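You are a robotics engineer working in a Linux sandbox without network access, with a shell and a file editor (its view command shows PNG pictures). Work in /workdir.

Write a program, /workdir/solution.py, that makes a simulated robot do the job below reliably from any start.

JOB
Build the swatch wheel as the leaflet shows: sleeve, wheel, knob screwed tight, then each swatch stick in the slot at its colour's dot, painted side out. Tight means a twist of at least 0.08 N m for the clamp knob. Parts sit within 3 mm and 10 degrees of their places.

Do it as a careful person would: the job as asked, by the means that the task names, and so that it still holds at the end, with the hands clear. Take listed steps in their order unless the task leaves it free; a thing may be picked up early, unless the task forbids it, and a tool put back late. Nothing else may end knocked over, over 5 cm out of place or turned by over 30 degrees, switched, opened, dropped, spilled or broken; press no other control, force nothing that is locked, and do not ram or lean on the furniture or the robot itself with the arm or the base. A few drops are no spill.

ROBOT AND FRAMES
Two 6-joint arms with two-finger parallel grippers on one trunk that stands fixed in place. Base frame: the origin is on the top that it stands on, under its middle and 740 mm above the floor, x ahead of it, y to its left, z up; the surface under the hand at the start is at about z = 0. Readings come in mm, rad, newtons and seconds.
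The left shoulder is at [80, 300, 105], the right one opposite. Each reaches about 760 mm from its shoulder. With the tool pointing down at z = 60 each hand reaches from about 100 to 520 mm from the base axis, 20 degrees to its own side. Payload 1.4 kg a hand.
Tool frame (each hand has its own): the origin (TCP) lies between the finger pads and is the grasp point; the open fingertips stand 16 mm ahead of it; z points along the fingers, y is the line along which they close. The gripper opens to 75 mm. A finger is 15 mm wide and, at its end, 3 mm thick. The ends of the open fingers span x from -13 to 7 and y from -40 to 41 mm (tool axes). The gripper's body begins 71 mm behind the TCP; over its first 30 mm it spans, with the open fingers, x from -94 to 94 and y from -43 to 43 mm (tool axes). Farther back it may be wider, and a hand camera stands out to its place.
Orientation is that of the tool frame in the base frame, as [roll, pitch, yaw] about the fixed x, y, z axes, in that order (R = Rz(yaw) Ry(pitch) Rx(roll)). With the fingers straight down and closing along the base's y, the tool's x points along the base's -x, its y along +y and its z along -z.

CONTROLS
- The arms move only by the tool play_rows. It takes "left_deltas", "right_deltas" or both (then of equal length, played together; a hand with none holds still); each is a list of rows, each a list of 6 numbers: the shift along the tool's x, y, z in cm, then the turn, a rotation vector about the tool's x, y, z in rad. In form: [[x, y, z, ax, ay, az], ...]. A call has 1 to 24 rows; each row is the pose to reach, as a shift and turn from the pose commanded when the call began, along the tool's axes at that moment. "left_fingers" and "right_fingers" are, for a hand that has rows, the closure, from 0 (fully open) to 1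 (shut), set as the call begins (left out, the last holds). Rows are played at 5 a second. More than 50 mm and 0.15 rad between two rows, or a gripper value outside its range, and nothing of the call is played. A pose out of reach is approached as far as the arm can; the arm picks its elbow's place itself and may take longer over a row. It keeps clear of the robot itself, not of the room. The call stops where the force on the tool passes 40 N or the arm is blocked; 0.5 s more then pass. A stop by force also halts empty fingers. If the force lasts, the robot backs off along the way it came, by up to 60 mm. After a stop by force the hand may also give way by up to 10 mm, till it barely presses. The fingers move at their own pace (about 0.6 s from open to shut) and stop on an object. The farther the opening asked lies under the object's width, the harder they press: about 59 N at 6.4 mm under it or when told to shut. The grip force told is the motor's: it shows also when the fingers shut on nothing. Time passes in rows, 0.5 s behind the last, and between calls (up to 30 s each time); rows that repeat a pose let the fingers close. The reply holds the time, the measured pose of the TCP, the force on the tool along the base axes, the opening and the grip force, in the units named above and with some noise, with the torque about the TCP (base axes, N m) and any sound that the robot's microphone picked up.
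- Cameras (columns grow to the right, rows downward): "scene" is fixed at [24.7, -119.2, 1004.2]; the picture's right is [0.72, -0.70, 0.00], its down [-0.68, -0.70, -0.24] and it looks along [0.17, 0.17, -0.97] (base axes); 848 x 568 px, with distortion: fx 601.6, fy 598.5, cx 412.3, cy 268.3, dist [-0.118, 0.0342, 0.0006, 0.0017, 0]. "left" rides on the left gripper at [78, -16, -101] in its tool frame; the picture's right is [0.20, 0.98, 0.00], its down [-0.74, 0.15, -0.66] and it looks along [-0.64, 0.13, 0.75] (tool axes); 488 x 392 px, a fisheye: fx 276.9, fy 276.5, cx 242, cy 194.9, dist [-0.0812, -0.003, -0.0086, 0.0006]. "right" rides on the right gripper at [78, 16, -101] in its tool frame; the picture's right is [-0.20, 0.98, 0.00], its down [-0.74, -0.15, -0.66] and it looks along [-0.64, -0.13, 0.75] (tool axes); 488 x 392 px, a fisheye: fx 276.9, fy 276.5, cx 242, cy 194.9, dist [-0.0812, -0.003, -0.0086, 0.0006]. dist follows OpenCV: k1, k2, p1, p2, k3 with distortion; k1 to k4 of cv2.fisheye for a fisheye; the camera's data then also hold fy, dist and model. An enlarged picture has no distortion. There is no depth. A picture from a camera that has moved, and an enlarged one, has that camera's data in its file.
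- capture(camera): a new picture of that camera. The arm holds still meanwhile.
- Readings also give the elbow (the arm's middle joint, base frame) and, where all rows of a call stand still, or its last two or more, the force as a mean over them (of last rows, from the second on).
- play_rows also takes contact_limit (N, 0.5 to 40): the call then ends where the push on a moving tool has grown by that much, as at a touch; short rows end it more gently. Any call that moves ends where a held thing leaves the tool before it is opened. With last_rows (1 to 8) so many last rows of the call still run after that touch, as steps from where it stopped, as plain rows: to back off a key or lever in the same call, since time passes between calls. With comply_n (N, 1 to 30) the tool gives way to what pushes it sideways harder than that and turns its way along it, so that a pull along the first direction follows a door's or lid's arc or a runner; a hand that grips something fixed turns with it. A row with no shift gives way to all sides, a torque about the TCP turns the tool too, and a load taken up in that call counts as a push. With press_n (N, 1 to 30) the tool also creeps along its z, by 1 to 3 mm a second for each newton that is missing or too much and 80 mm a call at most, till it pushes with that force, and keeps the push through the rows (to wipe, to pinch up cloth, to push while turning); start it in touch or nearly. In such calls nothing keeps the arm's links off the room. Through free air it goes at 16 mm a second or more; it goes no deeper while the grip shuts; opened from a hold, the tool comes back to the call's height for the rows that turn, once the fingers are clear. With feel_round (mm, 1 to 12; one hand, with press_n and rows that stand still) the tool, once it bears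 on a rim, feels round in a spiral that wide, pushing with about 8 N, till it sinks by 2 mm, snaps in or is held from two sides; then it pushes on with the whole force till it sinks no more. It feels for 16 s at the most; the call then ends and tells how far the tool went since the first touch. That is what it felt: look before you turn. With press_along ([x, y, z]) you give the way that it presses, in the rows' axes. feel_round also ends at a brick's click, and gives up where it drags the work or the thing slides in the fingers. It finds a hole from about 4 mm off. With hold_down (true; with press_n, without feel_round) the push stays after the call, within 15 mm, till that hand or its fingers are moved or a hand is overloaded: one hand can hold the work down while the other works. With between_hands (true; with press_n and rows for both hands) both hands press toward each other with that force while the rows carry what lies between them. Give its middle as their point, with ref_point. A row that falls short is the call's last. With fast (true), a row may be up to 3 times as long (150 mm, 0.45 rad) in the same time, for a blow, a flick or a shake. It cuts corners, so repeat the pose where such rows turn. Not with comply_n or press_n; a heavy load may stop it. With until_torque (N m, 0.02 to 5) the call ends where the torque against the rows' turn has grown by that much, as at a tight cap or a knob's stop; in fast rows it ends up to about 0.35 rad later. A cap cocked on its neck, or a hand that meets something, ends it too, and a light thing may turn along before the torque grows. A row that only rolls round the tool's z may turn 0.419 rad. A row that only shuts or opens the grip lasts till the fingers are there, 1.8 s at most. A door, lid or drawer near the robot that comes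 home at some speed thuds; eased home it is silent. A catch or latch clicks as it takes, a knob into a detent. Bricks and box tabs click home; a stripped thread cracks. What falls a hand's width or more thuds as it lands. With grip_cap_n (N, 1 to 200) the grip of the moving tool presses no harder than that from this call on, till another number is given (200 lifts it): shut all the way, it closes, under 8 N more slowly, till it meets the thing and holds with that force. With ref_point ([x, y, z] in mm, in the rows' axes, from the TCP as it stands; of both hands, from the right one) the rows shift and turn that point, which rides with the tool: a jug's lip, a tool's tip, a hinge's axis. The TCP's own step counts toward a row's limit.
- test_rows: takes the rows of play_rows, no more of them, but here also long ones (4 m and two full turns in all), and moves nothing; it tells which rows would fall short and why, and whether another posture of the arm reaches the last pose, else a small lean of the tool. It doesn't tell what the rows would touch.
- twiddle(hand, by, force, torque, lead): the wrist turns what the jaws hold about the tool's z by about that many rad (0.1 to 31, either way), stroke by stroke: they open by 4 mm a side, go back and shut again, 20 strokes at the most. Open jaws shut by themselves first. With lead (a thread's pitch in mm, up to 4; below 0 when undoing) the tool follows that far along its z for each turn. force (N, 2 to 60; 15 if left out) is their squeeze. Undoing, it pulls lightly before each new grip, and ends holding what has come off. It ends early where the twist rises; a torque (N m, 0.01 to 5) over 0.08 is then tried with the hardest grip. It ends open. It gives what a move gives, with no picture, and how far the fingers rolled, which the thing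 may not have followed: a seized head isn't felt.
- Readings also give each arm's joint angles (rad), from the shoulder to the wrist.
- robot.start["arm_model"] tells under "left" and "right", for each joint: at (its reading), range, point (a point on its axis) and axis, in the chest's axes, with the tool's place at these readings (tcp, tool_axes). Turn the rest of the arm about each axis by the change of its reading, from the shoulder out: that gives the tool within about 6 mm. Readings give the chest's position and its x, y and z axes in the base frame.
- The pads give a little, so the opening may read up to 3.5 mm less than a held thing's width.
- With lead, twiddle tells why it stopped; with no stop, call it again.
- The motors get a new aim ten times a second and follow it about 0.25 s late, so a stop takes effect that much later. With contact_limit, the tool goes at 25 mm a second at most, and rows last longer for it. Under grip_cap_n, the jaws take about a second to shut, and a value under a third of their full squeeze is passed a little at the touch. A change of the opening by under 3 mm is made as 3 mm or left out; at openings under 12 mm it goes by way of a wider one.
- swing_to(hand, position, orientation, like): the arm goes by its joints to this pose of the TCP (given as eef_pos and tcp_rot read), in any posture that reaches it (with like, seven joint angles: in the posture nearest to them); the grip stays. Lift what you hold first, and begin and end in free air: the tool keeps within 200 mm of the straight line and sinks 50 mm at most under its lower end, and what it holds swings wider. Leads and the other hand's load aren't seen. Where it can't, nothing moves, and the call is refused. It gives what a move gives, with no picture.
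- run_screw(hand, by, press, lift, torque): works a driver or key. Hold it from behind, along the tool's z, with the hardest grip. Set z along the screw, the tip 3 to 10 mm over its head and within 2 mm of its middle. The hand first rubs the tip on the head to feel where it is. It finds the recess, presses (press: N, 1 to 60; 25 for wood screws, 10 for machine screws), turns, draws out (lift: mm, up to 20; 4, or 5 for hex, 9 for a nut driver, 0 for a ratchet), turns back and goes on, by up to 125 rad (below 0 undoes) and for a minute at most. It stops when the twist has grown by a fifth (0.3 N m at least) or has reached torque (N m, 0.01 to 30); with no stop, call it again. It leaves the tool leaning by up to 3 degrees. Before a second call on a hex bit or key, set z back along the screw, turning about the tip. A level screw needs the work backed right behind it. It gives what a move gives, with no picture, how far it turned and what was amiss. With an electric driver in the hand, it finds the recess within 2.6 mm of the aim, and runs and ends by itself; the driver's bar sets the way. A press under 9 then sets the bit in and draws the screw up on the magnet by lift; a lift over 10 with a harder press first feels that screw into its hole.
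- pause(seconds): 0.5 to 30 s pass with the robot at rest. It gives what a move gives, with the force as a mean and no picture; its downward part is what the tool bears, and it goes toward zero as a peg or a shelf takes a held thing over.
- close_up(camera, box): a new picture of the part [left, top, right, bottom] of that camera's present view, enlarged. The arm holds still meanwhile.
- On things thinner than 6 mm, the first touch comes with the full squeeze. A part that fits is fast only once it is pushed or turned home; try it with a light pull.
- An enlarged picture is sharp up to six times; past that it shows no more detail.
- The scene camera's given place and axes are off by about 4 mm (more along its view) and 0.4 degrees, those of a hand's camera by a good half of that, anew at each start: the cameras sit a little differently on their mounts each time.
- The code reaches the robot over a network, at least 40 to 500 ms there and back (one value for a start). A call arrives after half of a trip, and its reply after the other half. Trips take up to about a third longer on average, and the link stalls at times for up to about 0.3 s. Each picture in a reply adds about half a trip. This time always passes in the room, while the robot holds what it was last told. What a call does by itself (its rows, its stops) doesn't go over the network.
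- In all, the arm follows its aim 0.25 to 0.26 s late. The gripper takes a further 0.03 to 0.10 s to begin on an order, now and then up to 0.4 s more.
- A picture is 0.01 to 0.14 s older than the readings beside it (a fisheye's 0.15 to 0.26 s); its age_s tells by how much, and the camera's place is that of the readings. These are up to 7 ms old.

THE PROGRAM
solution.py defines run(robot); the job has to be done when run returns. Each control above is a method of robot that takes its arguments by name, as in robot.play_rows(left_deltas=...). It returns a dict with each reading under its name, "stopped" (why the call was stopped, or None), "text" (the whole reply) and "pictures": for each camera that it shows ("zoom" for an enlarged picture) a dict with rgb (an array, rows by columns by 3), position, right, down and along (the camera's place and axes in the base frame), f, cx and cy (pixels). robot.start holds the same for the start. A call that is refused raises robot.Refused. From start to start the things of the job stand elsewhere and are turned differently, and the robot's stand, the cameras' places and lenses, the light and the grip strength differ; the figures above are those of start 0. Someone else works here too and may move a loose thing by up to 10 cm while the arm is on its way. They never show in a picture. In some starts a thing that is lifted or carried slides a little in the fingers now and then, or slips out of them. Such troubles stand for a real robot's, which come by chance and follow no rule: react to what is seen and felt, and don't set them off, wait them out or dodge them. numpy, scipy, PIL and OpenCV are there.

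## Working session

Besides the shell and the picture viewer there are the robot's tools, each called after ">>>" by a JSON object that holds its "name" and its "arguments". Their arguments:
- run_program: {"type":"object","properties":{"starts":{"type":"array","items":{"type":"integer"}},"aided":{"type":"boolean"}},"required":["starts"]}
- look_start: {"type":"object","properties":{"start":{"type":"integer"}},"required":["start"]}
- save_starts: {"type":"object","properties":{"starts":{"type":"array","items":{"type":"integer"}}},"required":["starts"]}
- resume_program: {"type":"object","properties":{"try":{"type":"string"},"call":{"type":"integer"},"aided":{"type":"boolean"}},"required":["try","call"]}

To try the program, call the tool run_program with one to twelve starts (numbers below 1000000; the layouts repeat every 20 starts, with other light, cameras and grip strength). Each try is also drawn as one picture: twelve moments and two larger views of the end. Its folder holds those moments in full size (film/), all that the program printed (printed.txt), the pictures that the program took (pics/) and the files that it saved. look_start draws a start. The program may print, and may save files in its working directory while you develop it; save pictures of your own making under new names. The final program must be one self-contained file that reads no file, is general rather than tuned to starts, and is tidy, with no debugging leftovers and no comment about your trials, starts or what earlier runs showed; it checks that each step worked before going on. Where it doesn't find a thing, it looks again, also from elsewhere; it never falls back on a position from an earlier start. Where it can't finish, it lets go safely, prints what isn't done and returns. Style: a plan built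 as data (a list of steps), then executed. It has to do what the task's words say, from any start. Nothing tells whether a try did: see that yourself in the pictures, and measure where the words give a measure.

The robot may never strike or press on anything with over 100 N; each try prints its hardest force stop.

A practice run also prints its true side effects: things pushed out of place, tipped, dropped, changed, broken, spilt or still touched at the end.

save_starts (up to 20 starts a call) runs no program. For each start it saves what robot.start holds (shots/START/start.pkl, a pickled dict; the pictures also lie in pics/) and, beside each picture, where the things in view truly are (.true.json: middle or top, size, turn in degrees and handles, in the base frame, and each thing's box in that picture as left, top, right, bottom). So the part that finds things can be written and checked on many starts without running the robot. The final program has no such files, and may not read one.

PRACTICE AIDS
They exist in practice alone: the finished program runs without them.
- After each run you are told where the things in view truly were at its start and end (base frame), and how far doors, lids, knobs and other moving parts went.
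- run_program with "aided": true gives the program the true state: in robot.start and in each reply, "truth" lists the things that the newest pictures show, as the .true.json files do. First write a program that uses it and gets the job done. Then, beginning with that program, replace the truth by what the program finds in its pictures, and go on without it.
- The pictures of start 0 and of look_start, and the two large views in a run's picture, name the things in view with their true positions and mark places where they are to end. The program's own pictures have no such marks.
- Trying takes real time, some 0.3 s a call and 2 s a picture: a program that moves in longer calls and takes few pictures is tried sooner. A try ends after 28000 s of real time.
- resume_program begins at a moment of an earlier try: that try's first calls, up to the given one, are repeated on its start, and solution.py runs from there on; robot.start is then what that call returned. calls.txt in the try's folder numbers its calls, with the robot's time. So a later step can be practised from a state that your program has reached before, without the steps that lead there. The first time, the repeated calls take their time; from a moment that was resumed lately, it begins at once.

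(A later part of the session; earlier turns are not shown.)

>>> {"name": "run_program", "arguments": {"starts": [0,1,2,3,4,6,7,9]}}

```text
start 0: the program ran to its end; ended at 623 s after 402 calls; force stops 0; side effects: none; picture: runs/013_start0/film.png
truly, at the start (base frame, mm): spacer sleeve middle [328.0, -103.0, 33.0], turned 95.0 degrees; slotted wheel middle [390.0, 219.0, 25.0], turned -2.0 degrees; red swatch stick middle [227.0, 152.0, 45.0], turned -90.0 degrees; orange swatch stick middle [227.0, -160.0, 45.0], turned -90.0 degrees; yellow swatch stick middle [227.0, 288.0, 45.0], turned -90.0 degrees; green swatch stick middle [227.0, -228.0, 45.0], turned -90.0 degrees; teal swatch stick middle [227.0, 220.0, 45.0], turned -90.0 degrees; blue swatch stick middle [227.0, -92.0, 45.0], turned -90.0 degrees; purple swatch stick middle [227.0, -262.0, 45.0], turned -90.0 degrees; pink swatch stick middle [227.0, 322.0, 45.0], turned -90.0 degrees; brown swatch stick middle [227.0, -194.0, 45.0], turned -90.0 degrees; black swatch stick middle [227.0, 254.0, 45.0], turned -90.0 degrees; white swatch stick middle [227.0, -126.0, 45.0], turned -90.0 degrees; grey swatch stick middle [227.0, 186.0, 45.0], turned -90.0 degrees; clamp knob middle [327.0, -239.0, 17.0], turned 43.0 degrees; green parts board middle [330.0, 30.0, 10.0], turned -90.0 degrees
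truly, at the end (base frame, mm): spacer sleeve middle [295.0, 31.0, 47.0], turned 65.0 degrees; slotted wheel middle [295.0, 30.0, 89.0], turned -91.0 degrees; red swatch stick middle [228.0, 152.0, 45.0], turned -90.0 degrees; orange swatch stick middle [228.0, -160.0, 45.0], turned -90.0 degrees; yellow swatch stick middle [228.0, 288.0, 45.0], turned -90.0 degrees; green swatch stick middle [228.0, -228.0, 45.0], turned -90.0 degrees; teal swatch stick middle [326.0, -24.0, 112.0], turned 27.0 degrees; blue swatch stick middle [349.0, -2.0, 112.0], turned 58.0 degrees; purple swatch stick middle [360.0, 30.0, 112.0], turned 89.0 degrees; pink swatch stick middle [347.0, 59.0, 112.0], turned 119.0 degrees; brown swatch stick middle [228.0, -194.0, 45.0], turned -90.0 degrees; black swatch stick middle [228.0, 254.0, 45.0], turned -90.0 degrees; white swatch stick middle [228.0, -126.0, 45.0], turned -90.0 degrees; grey swatch stick middle [240.0, 63.0, 112.0], turned -120.0 degrees; clamp knob middle [295.0, 30.0, 120.0], turned -3.0 degrees; swatch wheel foot middle [295.0, 30.0, 63.0], turned -90.0 degrees

start 1: the program ran to its end; ended at 543 s after 380 calls; force stops 0; side effects: none; picture: runs/013_start1/film.png
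truly, at the start (base frame, mm): spacer sleeve middle [423.0, -146.0, 33.0], turned -19.0 degrees; slotted wheel middle [349.0, 250.0, 25.0], turned 141.0 degrees; red swatch stick middle [227.0, 152.0, 45.0], turned -90.0 degrees; orange swatch stick middle [227.0, -160.0, 45.0], turned -90.0 degrees; yellow swatch stick middle [227.0, 288.0, 45.0], turned -90.0 degrees; green swatch stick middle [227.0, -228.0, 45.0], turned -90.0 degrees; teal swatch stick middle [227.0, 220.0, 45.0], turned -90.0 degrees; blue swatch stick middle [227.0, -92.0, 45.0], turned -90.0 degrees; purple swatch stick middle [227.0, -262.0, 45.0], turned -90.0 degrees; pink swatch stick middle [227.0, 322.0, 45.0], turned -90.0 degrees; brown swatch stick middle [227.0, -194.0, 45.0], turned -90.0 degrees; black swatch stick middle [227.0, 254.0, 45.0], turned -90.0 degrees; white swatch stick middle [227.0, -126.0, 45.0], turned -90.0 degrees; grey swatch stick middle [227.0, 186.0, 45.0], turned -90.0 degrees; clamp knob middle [342.0, -209.0, 17.0], turned 142.0 degrees; green parts board middle [330.0, 30.0, 10.0], turned -90.0 degrees
truly, at the end (base frame, mm): spacer sleeve middle [294.0, 30.0, 47.0], turned 9.0 degrees; slotted wheel middle [295.0, 30.0, 89.0], turned -89.0 degrees; red swatch stick middle [228.0, 152.0, 45.0], turned -90.0 degrees; orange swatch stick middle [228.0, -160.0, 45.0], turned -90.0 degrees; yellow swatch stick middle [228.0, 288.0, 45.0], turned -90.0 degrees; teal swatch stick middle [327.0, -24.0, 112.0], turned 29.0 degrees; blue swatch stick middle [352.0, -2.0, 112.0], turned 61.0 degrees; purple swatch stick middle [360.0, 31.0, 112.0], turned 91.0 degrees; pink swatch stick middle [347.0, 60.0, 112.0], turned 121.0 degrees; black swatch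 stick middle [228.0, 254.0, 45.0], turned -90.0 degrees; white swatch stick middle [228.0, -126.0, 45.0], turned -90.0 degrees; grey swatch stick middle [241.0, 61.0, 112.0], turned -119.0 degrees; clamp knob middle [295.0, 30.0, 120.0], turned 101.0 degrees; swatch wheel foot middle [295.0, 30.0, 63.0], turned -90.0 degrees; green parts board middle [330.0, 30.0, 10.0], turned -90.0 degrees; swatch wheel leaflet middle [616.0, 44.0, 133.0], turned -90.0 degrees

start 2: the program ran to its end; ended at 267 s after 244 calls; force stops 0; side effects: none; picture: runs/013_start2/film.png
truly, at the start (base frame, mm): spacer sleeve middle [410.0, -119.0, 33.0], turned 124.0 degrees; slotted wheel middle [365.0, 235.0, 25.0], turned -70.0 degrees; red swatch stick middle [227.0, 152.0, 45.0], turned -90.0 degrees; orange swatch stick middle [227.0, -160.0, 45.0], turned -90.0 degrees; yellow swatch stick middle [227.0, 288.0, 45.0], turned -90.0 degrees; green swatch stick middle [227.0, -228.0, 45.0], turned -90.0 degrees; teal swatch stick middle [227.0, 220.0, 45.0], turned -90.0 degrees; blue swatch stick middle [227.0, -92.0, 45.0], turned -90.0 degrees; purple swatch stick middle [227.0, -262.0, 45.0], turned -90.0 degrees; pink swatch stick middle [227.0, 322.0, 45.0], turned -90.0 degrees; brown swatch stick middle [227.0, -194.0, 45.0], turned -90.0 degrees; black swatch stick middle [227.0, 254.0, 45.0], turned -90.0 degrees; white swatch stick middle [227.0, -126.0, 45.0], turned -90.0 degrees; grey swatch stick middle [227.0, 186.0, 45.0], turned -90.0 degrees; clamp knob middle [345.0, -246.0, 17.0], turned -97.0 degrees; swatch wheel leaflet middle [607.0, 88.0, 133.0], turned -86.0 degrees
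truly, at the end (base frame, mm): spacer sleeve middle [295.0, 30.0, 47.0], turned 124.0 degrees; slotted wheel middle [295.0, 31.0, 89.0], turned -88.0 degrees; red swatch stick middle [226.0, 152.0, 45.0], turned -90.0 degrees; orange swatch stick middle [226.0, -160.0, 45.0], turned -90.0 degrees; yellow swatch stick middle [226.0, 288.0, 45.0], turned -90.0 degrees; green swatch stick middle [226.0, -228.0, 45.0], turned -90.0 degrees; teal swatch stick middle [226.0, 220.0, 45.0], turned -90.0 degrees; blue swatch stick middle [226.0, -92.0, 45.0], turned -90.0 degrees; purple swatch stick middle [226.0, -262.0, 45.0], turned -90.0 degrees; pink swatch stick middle [226.0, 322.0, 45.0], turned -90.0 degrees; brown swatch stick middle [226.0, -194.0, 45.0], turned -90.0 degrees; black swatch stick middle [226.0, 254.0, 45.0], turned -90.0 degrees; white swatch stick middle [226.0, -126.0, 45.0], turned -90.0 degrees; grey swatch stick middle [226.0, 186.0, 45.0], turned -90.0 degrees; clamp knob middle [295.0, 30.0, 120.0], turned -119.0 degrees; swatch wheel foot middle [295.0, 30.0, 63.0], turned -90.0 degrees
the pink could not be fitted
the purple could not be fitted
the blue could not be fitted
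the teal could not be fitted
the grey could not be fitted

start 3: the program ran to its end; ended at 391 s after 297 calls; force stops 0; side effects: none; picture: runs/013_start3/film.png
truly, at the start (base frame, mm): spacer sleeve middle [426.0, -167.0, 33.0], turned 111.0 degrees; slotted wheel middle [365.0, 235.0, 25.0], turned -70.0 degrees; red swatch stick middle [227.0, 152.0, 45.0], turned -90.0 degrees; orange swatch stick middle [227.0, -160.0, 45.0], turned -90.0 degrees; yellow swatch stick middle [227.0, 288.0, 45.0], turned -90.0 degrees; green swatch stick middle [227.0, -228.0, 45.0], turned -90.0 degrees; teal swatch stick middle [227.0, 220.0, 45.0], turned -90.0 degrees; blue swatch stick middle [227.0, -92.0, 45.0], turned -90.0 degrees; purple swatch stick middle [227.0, -262.0, 45.0], turned -90.0 degrees; pink swatch stick middle [227.0, 322.0, 45.0], turned -90.0 degrees; brown swatch stick middle [227.0, -194.0, 45.0], turned -90.0 degrees; black swatch stick middle [227.0, 254.0, 45.0], turned -90.0 degrees; white swatch stick middle [227.0, -126.0, 45.0], turned -90.0 degrees; grey swatch stick middle [227.0, 186.0, 45.0], turned -90.0 degrees; clamp knob middle [357.0, -244.0, 17.0], turned 61.0 degrees; green parts board middle [330.0, 30.0, 10.0], turned -90.0 degrees
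truly, at the end (base frame, mm): spacer sleeve middle [294.0, 30.0, 47.0], turned 136.0 degrees; slotted wheel middle [295.0, 30.0, 89.0], turned -90.0 degrees; red swatch stick middle [227.0, 152.0, 45.0], turned -90.0 degrees; orange swatch stick middle [227.0, -160.0, 45.0], turned -90.0 degrees; yellow swatch stick middle [227.0, 288.0, 45.0], turned -90.0 degrees; green swatch stick middle [227.0, -228.0, 45.0], turned -90.0 degrees; teal swatch stick middle [326.0, -25.0, 112.0], turned 28.0 degrees; blue swatch stick middle [351.0, -3.0, 112.0], turned 60.0 degrees; purple swatch stick middle [356.0, 30.0, 112.0], turned 89.0 degrees; pink swatch stick middle [347.0, 60.0, 112.0], turned 120.0 degrees; brown swatch stick middle [227.0, -194.0, 45.0], turned -90.0 degrees; black swatch stick middle [227.0, 254.0, 45.0], turned -90.0 degrees; white swatch stick middle [227.0, -126.0, 45.0], turned -90.0 degrees; grey swatch stick middle [240.0, 63.0, 112.0], turned -120.0 degrees; clamp knob middle [295.0, 30.0, 120.0], turned -15.0 degrees; swatch wheel foot middle [295.0, 30.0, 63.0], turned -90.0 degrees

start 4: the program ran to its end; ended at 236 s after 196 calls; force stops 0; side effects: wheel knob is still touched; picture: runs/013_start4/film.png
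truly, at the start (base frame, mm): spacer sleeve middle [381.0, -112.0, 33.0], turned -77.0 degrees; slotted wheel middle [353.0, 234.0, 25.0], turned -44.0 degrees; orange swatch stick middle [227.0, -160.0, 45.0], turned -90.0 degrees; yellow swatch stick middle [227.0, 288.0, 45.0], turned -90.0 degrees; green swatch stick middle [227.0, -228.0, 45.0], turned -90.0 degrees; blue swatch stick middle [227.0, -92.0, 45.0], turned -90.0 degrees; purple swatch stick middle [227.0, -262.0, 45.0], turned -90.0 degrees; pink swatch stick middle [227.0, 322.0, 45.0], turned -90.0 degrees; brown swatch stick middle [227.0, -194.0, 45.0], turned -90.0 degrees; black swatch stick middle [227.0, 254.0, 45.0], turned -90.0 degrees; white swatch stick middle [227.0, -126.0, 45.0], turned -90.0 degrees; clamp knob middle [337.0, -215.0, 17.0], turned 99.0 degrees; swatch wheel leaflet middle [587.0, 69.0, 133.0], turned -87.0 degrees; green parts board middle [330.0, 30.0, 10.0], turned -90.0 degrees; swatch wheel foot middle [295.0, 30.0, 63.0], turned -90.0 degrees
truly, at the end (base frame, mm): spacer sleeve middle [295.0, 30.0, 47.0], turned -92.0 degrees; slotted wheel middle [295.0, 30.0, 89.0], turned -91.0 degrees; red swatch stick middle [227.0, 152.0, 45.0], turned -90.0 degrees; orange swatch stick middle [227.0, -160.0, 45.0], turned -90.0 degrees; yellow swatch stick middle [227.0, 288.0, 45.0], turned -90.0 degrees; green swatch stick middle [227.0, -228.0, 45.0], turned -90.0 degrees; teal swatch stick middle [227.0, 220.0, 45.0], turned -90.0 degrees; blue swatch stick middle [227.0, -92.0, 45.0], turned -90.0 degrees; purple swatch stick middle [227.0, -262.0, 45.0], turned -90.0 degrees; pink swatch stick middle [227.0, 322.0, 45.0], turned -90.0 degrees; brown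 swatch stick middle [227.0, -194.0, 45.0], turned -90.0 degrees; black swatch stick middle [227.0, 254.0, 45.0], turned -90.0 degrees; white swatch stick middle [227.0, -126.0, 45.0], turned -90.0 degrees; grey swatch stick middle [227.0, 186.0, 45.0], turned -90.0 degrees; clamp knob middle [240.0, -18.0, 195.0], turned 95.0 degrees; swatch wheel foot middle [295.0, 30.0, 63.0], turned -90.0 degrees
the knob could not be fitted

start 6: the program ran to its end; ended at 1191 s after 794 calls; force stops 0; side effects: wheel disc is still touched; picture: runs/013_start6/film.png
truly, at the start (base frame, mm): spacer sleeve middle [385.0, -152.0, 33.0], turned 178.0 degrees; slotted wheel middle [375.0, 255.0, 25.0], turned 7.0 degrees; red swatch stick middle [227.0, 152.0, 45.0], turned -90.0 degrees; orange swatch stick middle [227.0, -160.0, 45.0], turned -90.0 degrees; yellow swatch stick middle [227.0, 288.0, 45.0], turned -90.0 degrees; green swatch stick middle [227.0, -228.0, 45.0], turned -90.0 degrees; teal swatch stick middle [227.0, 220.0, 45.0], turned -90.0 degrees; blue swatch stick middle [227.0, -92.0, 45.0], turned -90.0 degrees; purple swatch stick middle [227.0, -262.0, 45.0], turned -90.0 degrees; pink swatch stick middle [227.0, 322.0, 45.0], turned -90.0 degrees; brown swatch stick middle [227.0, -194.0, 45.0], turned -90.0 degrees; black swatch stick middle [227.0, 254.0, 45.0], turned -90.0 degrees; white swatch stick middle [227.0, -126.0, 45.0], turned -90.0 degrees; grey swatch stick middle [227.0, 186.0, 45.0], turned -90.0 degrees; clamp knob middle [360.0, -205.0, 17.0], turned -90.0 degrees; green parts board middle [330.0, 30.0, 10.0], turned -90.0 degrees
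truly, at the end (base frame, mm): spacer sleeve middle [290.0, 34.0, 47.0], turned 157.0 degrees; slotted wheel middle [294.0, 36.0, 175.0], turned -90.0 degrees; red swatch stick middle [229.0, 152.0, 45.0], turned -90.0 degrees; orange swatch stick middle [229.0, -160.0, 45.0], turned -90.0 degrees; yellow swatch stick middle [229.0, 288.0, 45.0], turned -90.0 degrees; green swatch stick middle [229.0, -228.0, 45.0], turned -90.0 degrees; teal swatch stick middle [229.0, 220.0, 45.0], turned -90.0 degrees; blue swatch stick middle [229.0, -92.0, 45.0], turned -90.0 degrees; purple swatch stick middle [229.0, -262.0, 45.0], turned -90.0 degrees; pink swatch stick middle [229.0, 322.0, 45.0], turned -90.0 degrees; brown swatch stick middle [229.0, -194.0, 45.0], turned -90.0 degrees; black swatch stick middle [229.0, 254.0, 45.0], turned -90.0 degrees; white swatch stick middle [229.0, -126.0, 45.0], turned -90.0 degrees; grey swatch stick middle [229.0, 186.0, 45.0], turned -90.0 degrees; clamp knob middle [361.0, -205.0, 17.0], turned -90.0 degrees; swatch wheel foot middle [291.0, 34.0, 63.0], turned -94.0 degrees
the wheel could not be fitted

start 7: the program ran to its end; ended at 146 s after 97 calls; force stops 0; side effects: none; picture: runs/013_start7/film.png
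truly, at the start (base frame, mm): spacer sleeve middle [425.0, -112.0, 33.0], turned 130.0 degrees; slotted wheel middle [365.0, 235.0, 25.0], turned -70.0 degrees; red swatch stick middle [227.0, 152.0, 45.0], turned -90.0 degrees; orange swatch stick middle [227.0, -160.0, 45.0], turned -90.0 degrees; yellow swatch stick middle [227.0, 288.0, 45.0], turned -90.0 degrees; green swatch stick middle [227.0, -228.0, 45.0], turned -90.0 degrees; teal swatch stick middle [227.0, 220.0, 45.0], turned -90.0 degrees; blue swatch stick middle [227.0, -92.0, 45.0], turned -90.0 degrees; purple swatch stick middle [227.0, -262.0, 45.0], turned -90.0 degrees; pink swatch stick middle [227.0, 322.0, 45.0], turned -90.0 degrees; brown swatch stick middle [227.0, -194.0, 45.0], turned -90.0 degrees; black swatch stick middle [227.0, 254.0, 45.0], turned -90.0 degrees; white swatch stick middle [227.0, -126.0, 45.0], turned -90.0 degrees; grey swatch stick middle [227.0, 186.0, 45.0], turned -90.0 degrees; clamp knob middle [360.0, -205.0, 17.0], turned -90.0 degrees; green parts board middle [330.0, 30.0, 10.0], turned -90.0 degrees
truly, at the end (base frame, mm): spacer sleeve middle [295.0, 30.0, 47.0], turned 143.0 degrees; slotted wheel middle [295.0, 30.0, 89.0], turned -91.0 degrees; red swatch stick middle [227.0, 152.0, 45.0], turned -90.0 degrees; orange swatch stick middle [227.0, -160.0, 45.0], turned -90.0 degrees; yellow swatch stick middle [227.0, 288.0, 45.0], turned -90.0 degrees; green swatch stick middle [227.0, -228.0, 45.0], turned -90.0 degrees; teal swatch stick middle [227.0, 220.0, 45.0], turned -90.0 degrees; blue swatch stick middle [227.0, -92.0, 45.0], turned -90.0 degrees; purple swatch stick middle [227.0, -262.0, 45.0], turned -90.0 degrees; pink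 swatch stick middle [227.0, 322.0, 45.0], turned -90.0 degrees; brown swatch stick middle [227.0, -194.0, 45.0], turned -90.0 degrees; black swatch stick middle [227.0, 254.0, 45.0], turned -90.0 degrees; white swatch stick middle [227.0, -126.0, 45.0], turned -90.0 degrees; grey swatch stick middle [227.0, 186.0, 45.0], turned -90.0 degrees; clamp knob middle [360.0, -205.0, 17.0], turned -90.0 degrees; swatch wheel foot middle [295.0, 30.0, 63.0], turned -90.0 degrees
the knob could not be fitted

start 9: the program ran to its end; ended at 822 s after 685 calls; force stops 0; side effects: none; picture: runs/013_start9/film.png
truly, at the start (base frame, mm): spacer sleeve middle [367.0, -176.0, 33.0], turned 177.0 degrees; slotted wheel middle [365.0, 235.0, 25.0], turned -70.0 degrees; orange swatch stick middle [227.0, -160.0, 45.0], turned -90.0 degrees; yellow swatch stick middle [227.0, 288.0, 45.0], turned -90.0 degrees; green swatch stick middle [227.0, -228.0, 45.0], turned -90.0 degrees; blue swatch stick middle [227.0, -92.0, 45.0], turned -90.0 degrees; purple swatch stick middle [227.0, -262.0, 45.0], turned -90.0 degrees; pink swatch stick middle [227.0, 322.0, 45.0], turned -90.0 degrees; brown swatch stick middle [227.0, -194.0, 45.0], turned -90.0 degrees; black swatch stick middle [227.0, 254.0, 45.0], turned -90.0 degrees; white swatch stick middle [227.0, -126.0, 45.0], turned -90.0 degrees; clamp knob middle [321.0, -226.0, 17.0], turned 82.0 degrees; green parts board middle [330.0, 30.0, 10.0], turned -90.0 degrees; swatch wheel foot middle [295.0, 30.0, 63.0], turned -90.0 degrees; swatch wheel leaflet middle [591.0, -30.0, 133.0], turned -93.0 degrees
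truly, at the end (base frame, mm): spacer sleeve middle [294.0, 30.0, 47.0], turned 160.0 degrees; slotted wheel middle [295.0, 31.0, 89.0], turned -91.0 degrees; red swatch stick middle [228.0, 152.0, 45.0], turned -90.0 degrees; orange swatch stick middle [223.0, -160.0, 45.0], turned -90.0 degrees; yellow swatch stick middle [228.0, 288.0, 45.0], turned -90.0 degrees; green swatch stick middle [228.0, -230.0, 45.0], turned -90.0 degrees; teal swatch stick middle [352.0, 63.0, 112.0], turned 119.0 degrees; blue swatch stick middle [349.0, -1.0, 112.0], turned 59.0 degrees; purple swatch stick middle [228.0, -262.0, 45.0], turned -90.0 degrees; pink swatch stick middle [228.0, 322.0, 45.0], turned -90.0 degrees; brown swatch stick middle [223.0, -194.0, 45.0], turned -90.0 degrees; black swatch stick middle [356.0, 33.0, 89.0], turned -134.0 degrees; white swatch stick middle [228.0, -126.0, 45.0], turned -90.0 degrees; grey swatch stick middle [228.0, 186.0, 45.0], turned -90.0 degrees; clamp knob middle [295.0, 30.0, 120.0], turned -113.0 degrees; swatch wheel foot middle [295.0, 30.0, 63.0], turned -91.0 degrees
solution.py:1431: UserWarning: Gimbal lock detected. Setting third angle to zero since it is not possible to uniquely determine all angles.
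  old = getattr(cls, name); setattr(cls, name, lambda *a, **k: f(old, *a, **k))
the purple could not be fitted
the teal could not be fitted
the grey could not be fitted
```

```bash
cd /workdir; for d in runs/013*; do echo "## $d $(grep -h ' clock ' $d/log.txt | tail -1)"; grep -E "SETBACK|BLOCKED|UNSEEN|NOWATCH|REFUSED|=====|Error|twidd|sound" $d/log.txt | cut -c1-200 | tr '\n' ';' | sed 's/===== //g'; echo; done
```

```text
## runs/013_start0 402 clock 622.4 real 1150 cpu 58
 18 sleeve; 45 wheel; 66 BLOCKED; 74 BLOCKED; 82 BLOCKED; 96 knob;137 BLOCKED;147 BLOCKED;159 BLOCKED;171 BLOCKED;172 SETBACK the knob does not go in;177 NOWATCHER no free way for the right arm;187 l twidd 0 [297.7 29.3 125.9 179.6 1.2 31.6] w 28.5 F [3.2 -1.4 1.4] the arm has no room for the strokes stopped: the arm has no room for the strokes;190 pink;215 BLOCKED;229 purple;254 BLOCKED;268 blue;321 teal;374 grey;
## runs/013_start1 380 clock 543.0 real 1040 cpu 59
 18 sleeve; 42 wheel; 63 BLOCKED; 80 knob;118 BLOCKED;126 BLOCKED;136 BLOCKED;145 BLOCKED;146 SETBACK the knob does not go in;162 BLOCKED;171 BLOCKED;180 l twidd 0 [292.3 22.7 126.5 179.0 0.7 25.6] w 29.0 F [0.8 -1.3 -0.6] the arm has no room for the strokes stopped: the arm has no room for the strokes;183 pink;209 purple;237 blue;293 teal;312 BLOCKED;354 grey;
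## runs/013_start2 244 clock 248.3 real 547 cpu 42
 18 sleeve; 46 wheel; 70 BLOCKED; 87 knob;116 NOWATCHER the right arm was stopped: stopped in row 7 (left hand): the arm was blocked (arm near the other arm); the commanded pose is now the measured one;128 BLOCKED;136 BLOCKED;146 BLOCKED;152 BLOCKED;153 SETBACK the knob does not go in;168 BLOCKED;178 l twidd 0 [296.0 28.8 130.5 178.5 -4.7 15.7] w 27.4 F [0.7 -2.7 0.2] the wrist has no room to roll stops so far: 1 stopped: the wrist has no room to roll;181 pink;182 REFUSED play_rows was refused: row 1 steps farther than a row can; nothing moved;182 SETBACK play_rows was refused: row 1 steps farther than a row can; nothing moved;184 REFUSED play_rows was refused: row 1 steps farther than a row can; nothing moved;184 SETBACK play_rows was refused: row 1 steps farther than a row can; nothing moved;185 REFUSED play_rows was refused: row 1 steps farther than a row can; nothing moved;185 SETBACK play_rows was refused: row 1 steps farther than a row can; nothing moved;186 REFUSED play_rows was refused: row 1 steps farther than a row can; nothing moved;186 SETBACK play_rows was refused: row 1 steps farther than a row can; nothing moved;187 REFUSED play_rows was refused: row 1 steps farther than a row can; nothing moved;187 SETBACK play_rows was refused: row 1 steps farther than a row can; nothing moved;188 REFUSED play_rows was refused: row 1 steps farther than a row can; nothing moved;188 SETBACK play_rows was refused: row 1 steps farther than a row can; nothing moved;189 REFUSED play_rows was refused: row 1 steps farther than a row can; nothing moved;189 SETBACK play_rows was refused: row 1 steps farther than a row can; nothing moved;190 REFUSED play_rows was refused: row 1 steps farther than a row can; nothing moved;190 SETBACK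 play_rows was refused: row 1 steps farther than a row can; nothing moved;191 REFUSED play_rows was refused: row 1 steps farther than a row can; nothing moved;191 SETBACK play_rows was refused: row 1 steps farther than a row can; nothing moved;192 REFUSED play_rows was refused: row 1 steps farther than a row can; nothing moved;192 SETBACK play_rows was refused: row 1 steps farther than a row can; nothing moved;193 REFUSED play_rows was refused: row 1 steps farther than a row can; nothing moved;193 SETBACK play_rows was refused: row 1 steps farther than a row can; nothing moved;194 REFUSED play_rows was refused: row 1 steps farther than a row can; nothing moved;194 SETBACK play_rows was refused: row 1 steps farther than a row can; nothing moved;194 purple;197 REFUSED play_rows was refused: row 1 steps farther than a row can; nothing moved;197 SETBACK play_rows was refused: row 1 steps farther than a row can; nothing moved;198 REFUSED play_rows was refused: row 1 steps farther than a row can; nothing moved;198 SETBACK play_rows was refused: row 1 steps farther than a row can; nothing moved;199 REFUSED play_rows was refused: row 1 steps farther than a row can; nothing moved;199 SETBACK play_rows was refused: row 1 steps farther than a row can; nothing moved;200 REFUSED play_rows was refused: row 1 steps farther than a row can; nothing moved;200 SETBACK play_rows was refused: row 1 steps farther than a row can; nothing moved;201 REFUSED play_rows was refused: row 1 steps farther than a row can; nothing moved;201 SETBACK play_rows was refused: row 1 steps farther than a row can; nothing moved;202 REFUSED play_rows was refused: row 1 steps farther than a row can; nothing moved;202 SETBACK play_rows was refused: row 1 steps farther than a row can; nothing moved;203 REFUSED play_rows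 was refused: row 1 steps farther than a row can; nothing moved;203 SETBACK play_rows was refused: row 1 steps farther than a row can; nothing moved;204 REFUSED play_rows was refused: row 1 steps farther than a row can; nothing moved;204 SETBACK play_rows was refused: row 1 steps farther than a row can; nothing moved;205 REFUSED play_rows was refused: row 1 steps farther than a row can; nothing moved;205 SETBACK play_rows was refused: row 1 steps farther than a row can; nothing moved;206 REFUSED play_rows was refused: row 1 steps farther than a row can; nothing moved;206 SETBACK play_rows was refused: row 1 steps farther than a row can; nothing moved;207 REFUSED play_rows was refused: row 1 steps farther than a row can; nothing moved;207 SETBACK play_rows was refused: row 1 steps farther than a row can; nothing moved;208 REFUSED play_rows was refused: row 1 steps farther than a row can; nothing moved;208 SETBACK play_rows was refused: row 1 steps farther than a row can; nothing moved;208 blue;209 REFUSED play_rows was refused: row 1 steps farther than a row can; nothing moved;209 SETBACK play_rows was refused: row 1 steps farther than a row can; nothing moved;210 REFUSED play_rows was refused: row 1 steps farther than a row can; nothing moved;210 SETBACK play_rows was refused: row 1 steps farther than a row can; nothing moved;211 REFUSED play_rows was refused: row 1 steps farther than a row can; nothing moved;211 SETBACK play_rows was refused: row 1 steps farther than a row can; nothing moved;212 REFUSED play_rows was refused: row 1 steps farther than a row can; nothing moved;212 SETBACK play_rows was refused: row 1 steps farther than a row can; nothing moved;213 REFUSED play_rows was refused: row 1 steps farther than a row can; nothing moved;213 SETBACK play_rows was refused: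 row 1 steps farther than a row can; nothing moved;214 REFUSED play_rows was refused: row 1 steps farther than a row can; nothing moved;214 SETBACK play_rows was refused: row 1 steps farther than a row can; nothing moved;215 REFUSED play_rows was refused: row 1 steps farther than a row can; nothing moved;215 SETBACK play_rows was refused: row 1 steps farther than a row can; nothing moved;216 REFUSED play_rows was refused: row 1 steps farther than a row can; nothing moved;216 SETBACK play_rows was refused: row 1 steps farther than a row can; nothing moved;217 REFUSED play_rows was refused: row 1 steps farther than a row can; nothing moved;217 SETBACK play_rows was refused: row 1 steps farther than a row can; nothing moved;218 REFUSED play_rows was refused: row 1 steps farther than a row can; nothing moved;218 SETBACK play_rows was refused: row 1 steps farther than a row can; nothing moved;219 REFUSED play_rows was refused: row 1 steps farther than a row can; nothing moved;219 SETBACK play_rows was refused: row 1 steps farther than a row can; nothing moved;220 REFUSED play_rows was refused: row 1 steps farther than a row can; nothing moved;220 SETBACK play_rows was refused: row 1 steps farther than a row can; nothing moved;220 teal;221 REFUSED play_rows was refused: row 1 steps farther than a row can; nothing moved;221 SETBACK play_rows was refused: row 1 steps farther than a row can; nothing moved;222 REFUSED play_rows was refused: row 1 steps farther than a row can; nothing moved;222 SETBACK play_rows was refused: row 1 steps farther than a row can; nothing moved;223 REFUSED play_rows was refused: row 1 steps farther than a row can; nothing moved;223 SETBACK play_rows was refused: row 1 steps farther than a row can; nothing moved;224 REFUSED play_rows was refused: row 1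 steps farther than a row can; nothing moved;224 SETBACK play_rows was refused: row 1 steps farther than a row can; nothing moved;225 REFUSED play_rows was refused: row 1 steps farther than a row can; nothing moved;225 SETBACK play_rows was refused: row 1 steps farther than a row can; nothing moved;226 REFUSED play_rows was refused: row 1 steps farther than a row can; nothing moved;226 SETBACK play_rows was refused: row 1 steps farther than a row can; nothing moved;227 REFUSED play_rows was refused: row 1 steps farther than a row can; nothing moved;227 SETBACK play_rows was refused: row 1 steps farther than a row can; nothing moved;228 REFUSED play_rows was refused: row 1 steps farther than a row can; nothing moved;228 SETBACK play_rows was refused: row 1 steps farther than a row can; nothing moved;229 REFUSED play_rows was refused: row 1 steps farther than a row can; nothing moved;229 SETBACK play_rows was refused: row 1 steps farther than a row can; nothing moved;230 REFUSED play_rows was refused: row 1 steps farther than a row can; nothing moved;230 SETBACK play_rows was refused: row 1 steps farther than a row can; nothing moved;231 REFUSED play_rows was refused: row 1 steps farther than a row can; nothing moved;231 SETBACK play_rows was refused: row 1 steps farther than a row can; nothing moved;232 REFUSED play_rows was refused: row 1 steps farther than a row can; nothing moved;232 SETBACK play_rows was refused: row 1 steps farther than a row can; nothing moved;232 grey;233 REFUSED play_rows was refused: row 1 steps farther than a row can; nothing moved;233 SETBACK play_rows was refused: row 1 steps farther than a row can; nothing moved;234 REFUSED play_rows was refused: row 1 steps farther than a row can; nothing moved;234 SETBACK play_rows was refused: row 1 steps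 farther than a row can; nothing moved;235 REFUSED play_rows was refused: row 1 steps farther than a row can; nothing moved;235 SETBACK play_rows was refused: row 1 steps farther than a row can; nothing moved;236 REFUSED play_rows was refused: row 1 steps farther than a row can; nothing moved;236 SETBACK play_rows was refused: row 1 steps farther than a row can; nothing moved;237 REFUSED play_rows was refused: row 1 steps farther than a row can; nothing moved;237 SETBACK play_rows was refused: row 1 steps farther than a row can; nothing moved;238 REFUSED play_rows was refused: row 1 steps farther than a row can; nothing moved;238 SETBACK play_rows was refused: row 1 steps farther than a row can; nothing moved;239 REFUSED play_rows was refused: row 1 steps farther than a row can; nothing moved;239 SETBACK play_rows was refused: row 1 steps farther than a row can; nothing moved;240 REFUSED play_rows was refused: row 1 steps farther than a row can; nothing moved;240 SETBACK play_rows was refused: row 1 steps farther than a row can; nothing moved;241 REFUSED play_rows was refused: row 1 steps farther than a row can; nothing moved;241 SETBACK play_rows was refused: row 1 steps farther than a row can; nothing moved;242 REFUSED play_rows was refused: row 1 steps farther than a row can; nothing moved;242 SETBACK play_rows was refused: row 1 steps farther than a row can; nothing moved;243 REFUSED play_rows was refused: row 1 steps farther than a row can; nothing moved;243 SETBACK play_rows was refused: row 1 steps farther than a row can; nothing moved;244 REFUSED play_rows was refused: row 1 steps farther than a row can; nothing moved;244 SETBACK play_rows was refused: row 1 steps farther than a row can; nothing moved;
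## runs/013_start3 297 clock 390.6 real 794 cpu 49
 18 sleeve; 44 wheel; 68 BLOCKED; 82 knob;104 BLOCKED;113 r twidd 0 [289.8 27.1 130.6 -179.2 1.1 119.7] w 27.3 F [2.5 2.1 2.8] the arm has no room for the strokes stopped: the arm has no room for the strokes;116 pink;142 purple;174 blue;223 teal;273 grey;
## runs/013_start4 196 clock 234.1 real 513 cpu 28
 18 sleeve; 40 BLOCKED; 49 BLOCKED; 68 wheel; 93 BLOCKED;109 knob;131 BLOCKED;145 BLOCKED;160 BLOCKED;175 BLOCKED;176 SETBACK the knob does not go in;185 REFUSED play_rows was refused: row 1 steps farther than a row can; nothing moved;185 SETBACK play_rows was refused: row 1 steps farther than a row can; nothing moved;188 REFUSED play_rows was refused: row 1 steps farther than a row can; nothing moved;188 SETBACK play_rows was refused: row 1 steps farther than a row can; nothing moved;189 REFUSED play_rows was refused: row 1 steps farther than a row can; nothing moved;189 SETBACK play_rows was refused: row 1 steps farther than a row can; nothing moved;190 REFUSED play_rows was refused: row 1 steps farther than a row can; nothing moved;190 SETBACK play_rows was refused: row 1 steps farther than a row can; nothing moved;191 REFUSED play_rows was refused: row 1 steps farther than a row can; nothing moved;191 SETBACK play_rows was refused: row 1 steps farther than a row can; nothing moved;192 REFUSED play_rows was refused: row 1 steps farther than a row can; nothing moved;192 SETBACK play_rows was refused: row 1 steps farther than a row can; nothing moved;193 REFUSED play_rows was refused: row 1 steps farther than a row can; nothing moved;193 SETBACK play_rows was refused: row 1 steps farther than a row can; nothing moved;194 REFUSED play_rows was refused: row 1 steps farther than a row can; nothing moved;194 SETBACK play_rows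 was refused: row 1 steps farther than a row can; nothing moved;195 REFUSED play_rows was refused: row 1 steps farther than a row can; nothing moved;195 SETBACK play_rows was refused: row 1 steps farther than a row can; nothing moved;196 REFUSED play_rows was refused: row 1 steps farther than a row can; nothing moved;196 SETBACK play_rows was refused: row 1 steps farther than a row can; nothing moved;
## runs/013_start6 794 clock 1190.3 real 2361 cpu 99
 18 sleeve; 38 BLOCKED; 46 BLOCKED; 56 BLOCKED; 64 BLOCKED; 65 SETBACK the sleeve does not go in; 80 BLOCKED; 92 BLOCKED;107 BLOCKED;122 BLOCKED;123 SETBACK the sleeve does not go in;140 BLOCKED;152 BLOCKED;167 BLOCKED;180 BLOCKED;181 SETBACK the sleeve does not go in;202 BLOCKED;215 BLOCKED;225 BLOCKED;234 BLOCKED;235 SETBACK the sleeve does not go in;257 wheel;278 BLOCKED;286 BLOCKED;295 BLOCKED;308 BLOCKED;309 SETBACK the wheel does not go in;323 BLOCKED;330 BLOCKED;342 BLOCKED;353 BLOCKED;354 SETBACK the wheel does not go in;368 BLOCKED;377 BLOCKED;387 BLOCKED;400 BLOCKED;401 SETBACK the wheel does not go in;419 BLOCKED;428 BLOCKED;437 BLOCKED;446 BLOCKED;447 SETBACK the wheel does not go in;462 BLOCKED;475 BLOCKED;482 BLOCKED;491 BLOCKED;492 SETBACK the wheel does not go in;512 BLOCKED;518 BLOCKED;533 BLOCKED;543 BLOCKED;544 SETBACK the wheel does not go in;559 BLOCKED;566 BLOCKED;576 BLOCKED;585 BLOCKED;586 SETBACK the wheel does not go in;605 BLOCKED;616 BLOCKED;630 BLOCKED;642 BLOCKED;643 SETBACK the wheel does not go in;658 BLOCKED;667 BLOCKED;680 BLOCKED;691 BLOCKED;692 SETBACK the wheel does not go in;710 BLOCKED;724 BLOCKED;733 BLOCKED;744 BLOCKED;745 SETBACK the wheel does not go in;761 BLOCKED;771 BLOCKED;781 BLOCKED;791 BLOCKED;792 SETBACK the wheel does not go in;
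## runs/013_start7  97 clock 145.4 real 288 cpu 20
 18 sleeve; 43 BLOCKED; 55 BLOCKED; 72 wheel; 97 knob; 97 SETBACK no grip on the knob leads to its place;
## runs/013_start9 685 clock 822.0 real 1875 cpu 107
 18 sleeve; 41 BLOCKED; 51 BLOCKED; 62 BLOCKED; 72 BLOCKED; 73 SETBACK the sleeve does not go in; 92 wheel;119 knob;142 SETBACK the knob is not where it was;186 BLOCKED;195 BLOCKED;203 BLOCKED;214 BLOCKED;215 SETBACK the knob does not go in;220 REFUSED play_rows was refused: row 1 steps farther than a row can; nothing moved;220 NOWATCHER play_rows was refused: row 1 steps farther than a row can; nothing moved;229 l twidd 0 [291.4 27.5 123.8 179.1 2.4 18.5] w 28.0 F [1.8 -3.1 0.9] the arm has no room for the strokes stopped: the arm has no room for the strokes;232 pink;255 BLOCKED;262 BLOCKED;272 BLOCKED;283 BLOCKED;284 SETBACK the pink does not go in;299 BLOCKED;305 BLOCKED;317 BLOCKED;327 BLOCKED;328 SETBACK the pink does not go in;342 BLOCKED;354 BLOCKED;363 BLOCKED;374 BLOCKED;375 SETBACK the pink does not go in;388 BLOCKED;399 BLOCKED;407 BLOCKED;417 BLOCKED;418 SETBACK the pink does not go in;431 BLOCKED;441 BLOCKED;451 BLOCKED;464 BLOCKED;465 SETBACK the pink does not go in;479 BLOCKED;488 BLOCKED;498 BLOCKED;504 BLOCKED;505 SETBACK the pink does not go in;520 BLOCKED;532 BLOCKED;542 BLOCKED;552 BLOCKED;553 SETBACK the pink does not go in;567 BLOCKED;575 BLOCKED;584 BLOCKED;591 BLOCKED;592 SETBACK the pink does not go in;610 purple;619 SETBACK the fingers missed the purple;623 SETBACK no grip on the purple leads to its place;623 blue;633 SETBACK no free way for the left arm;656 teal;667 SETBACK the fingers missed the teal;671 SETBACK no grip on the teal leads to its place;671 grey;681 SETBACK the fingers missed the grey;685 SETBACK no grip on the grey leads to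 its place;
```

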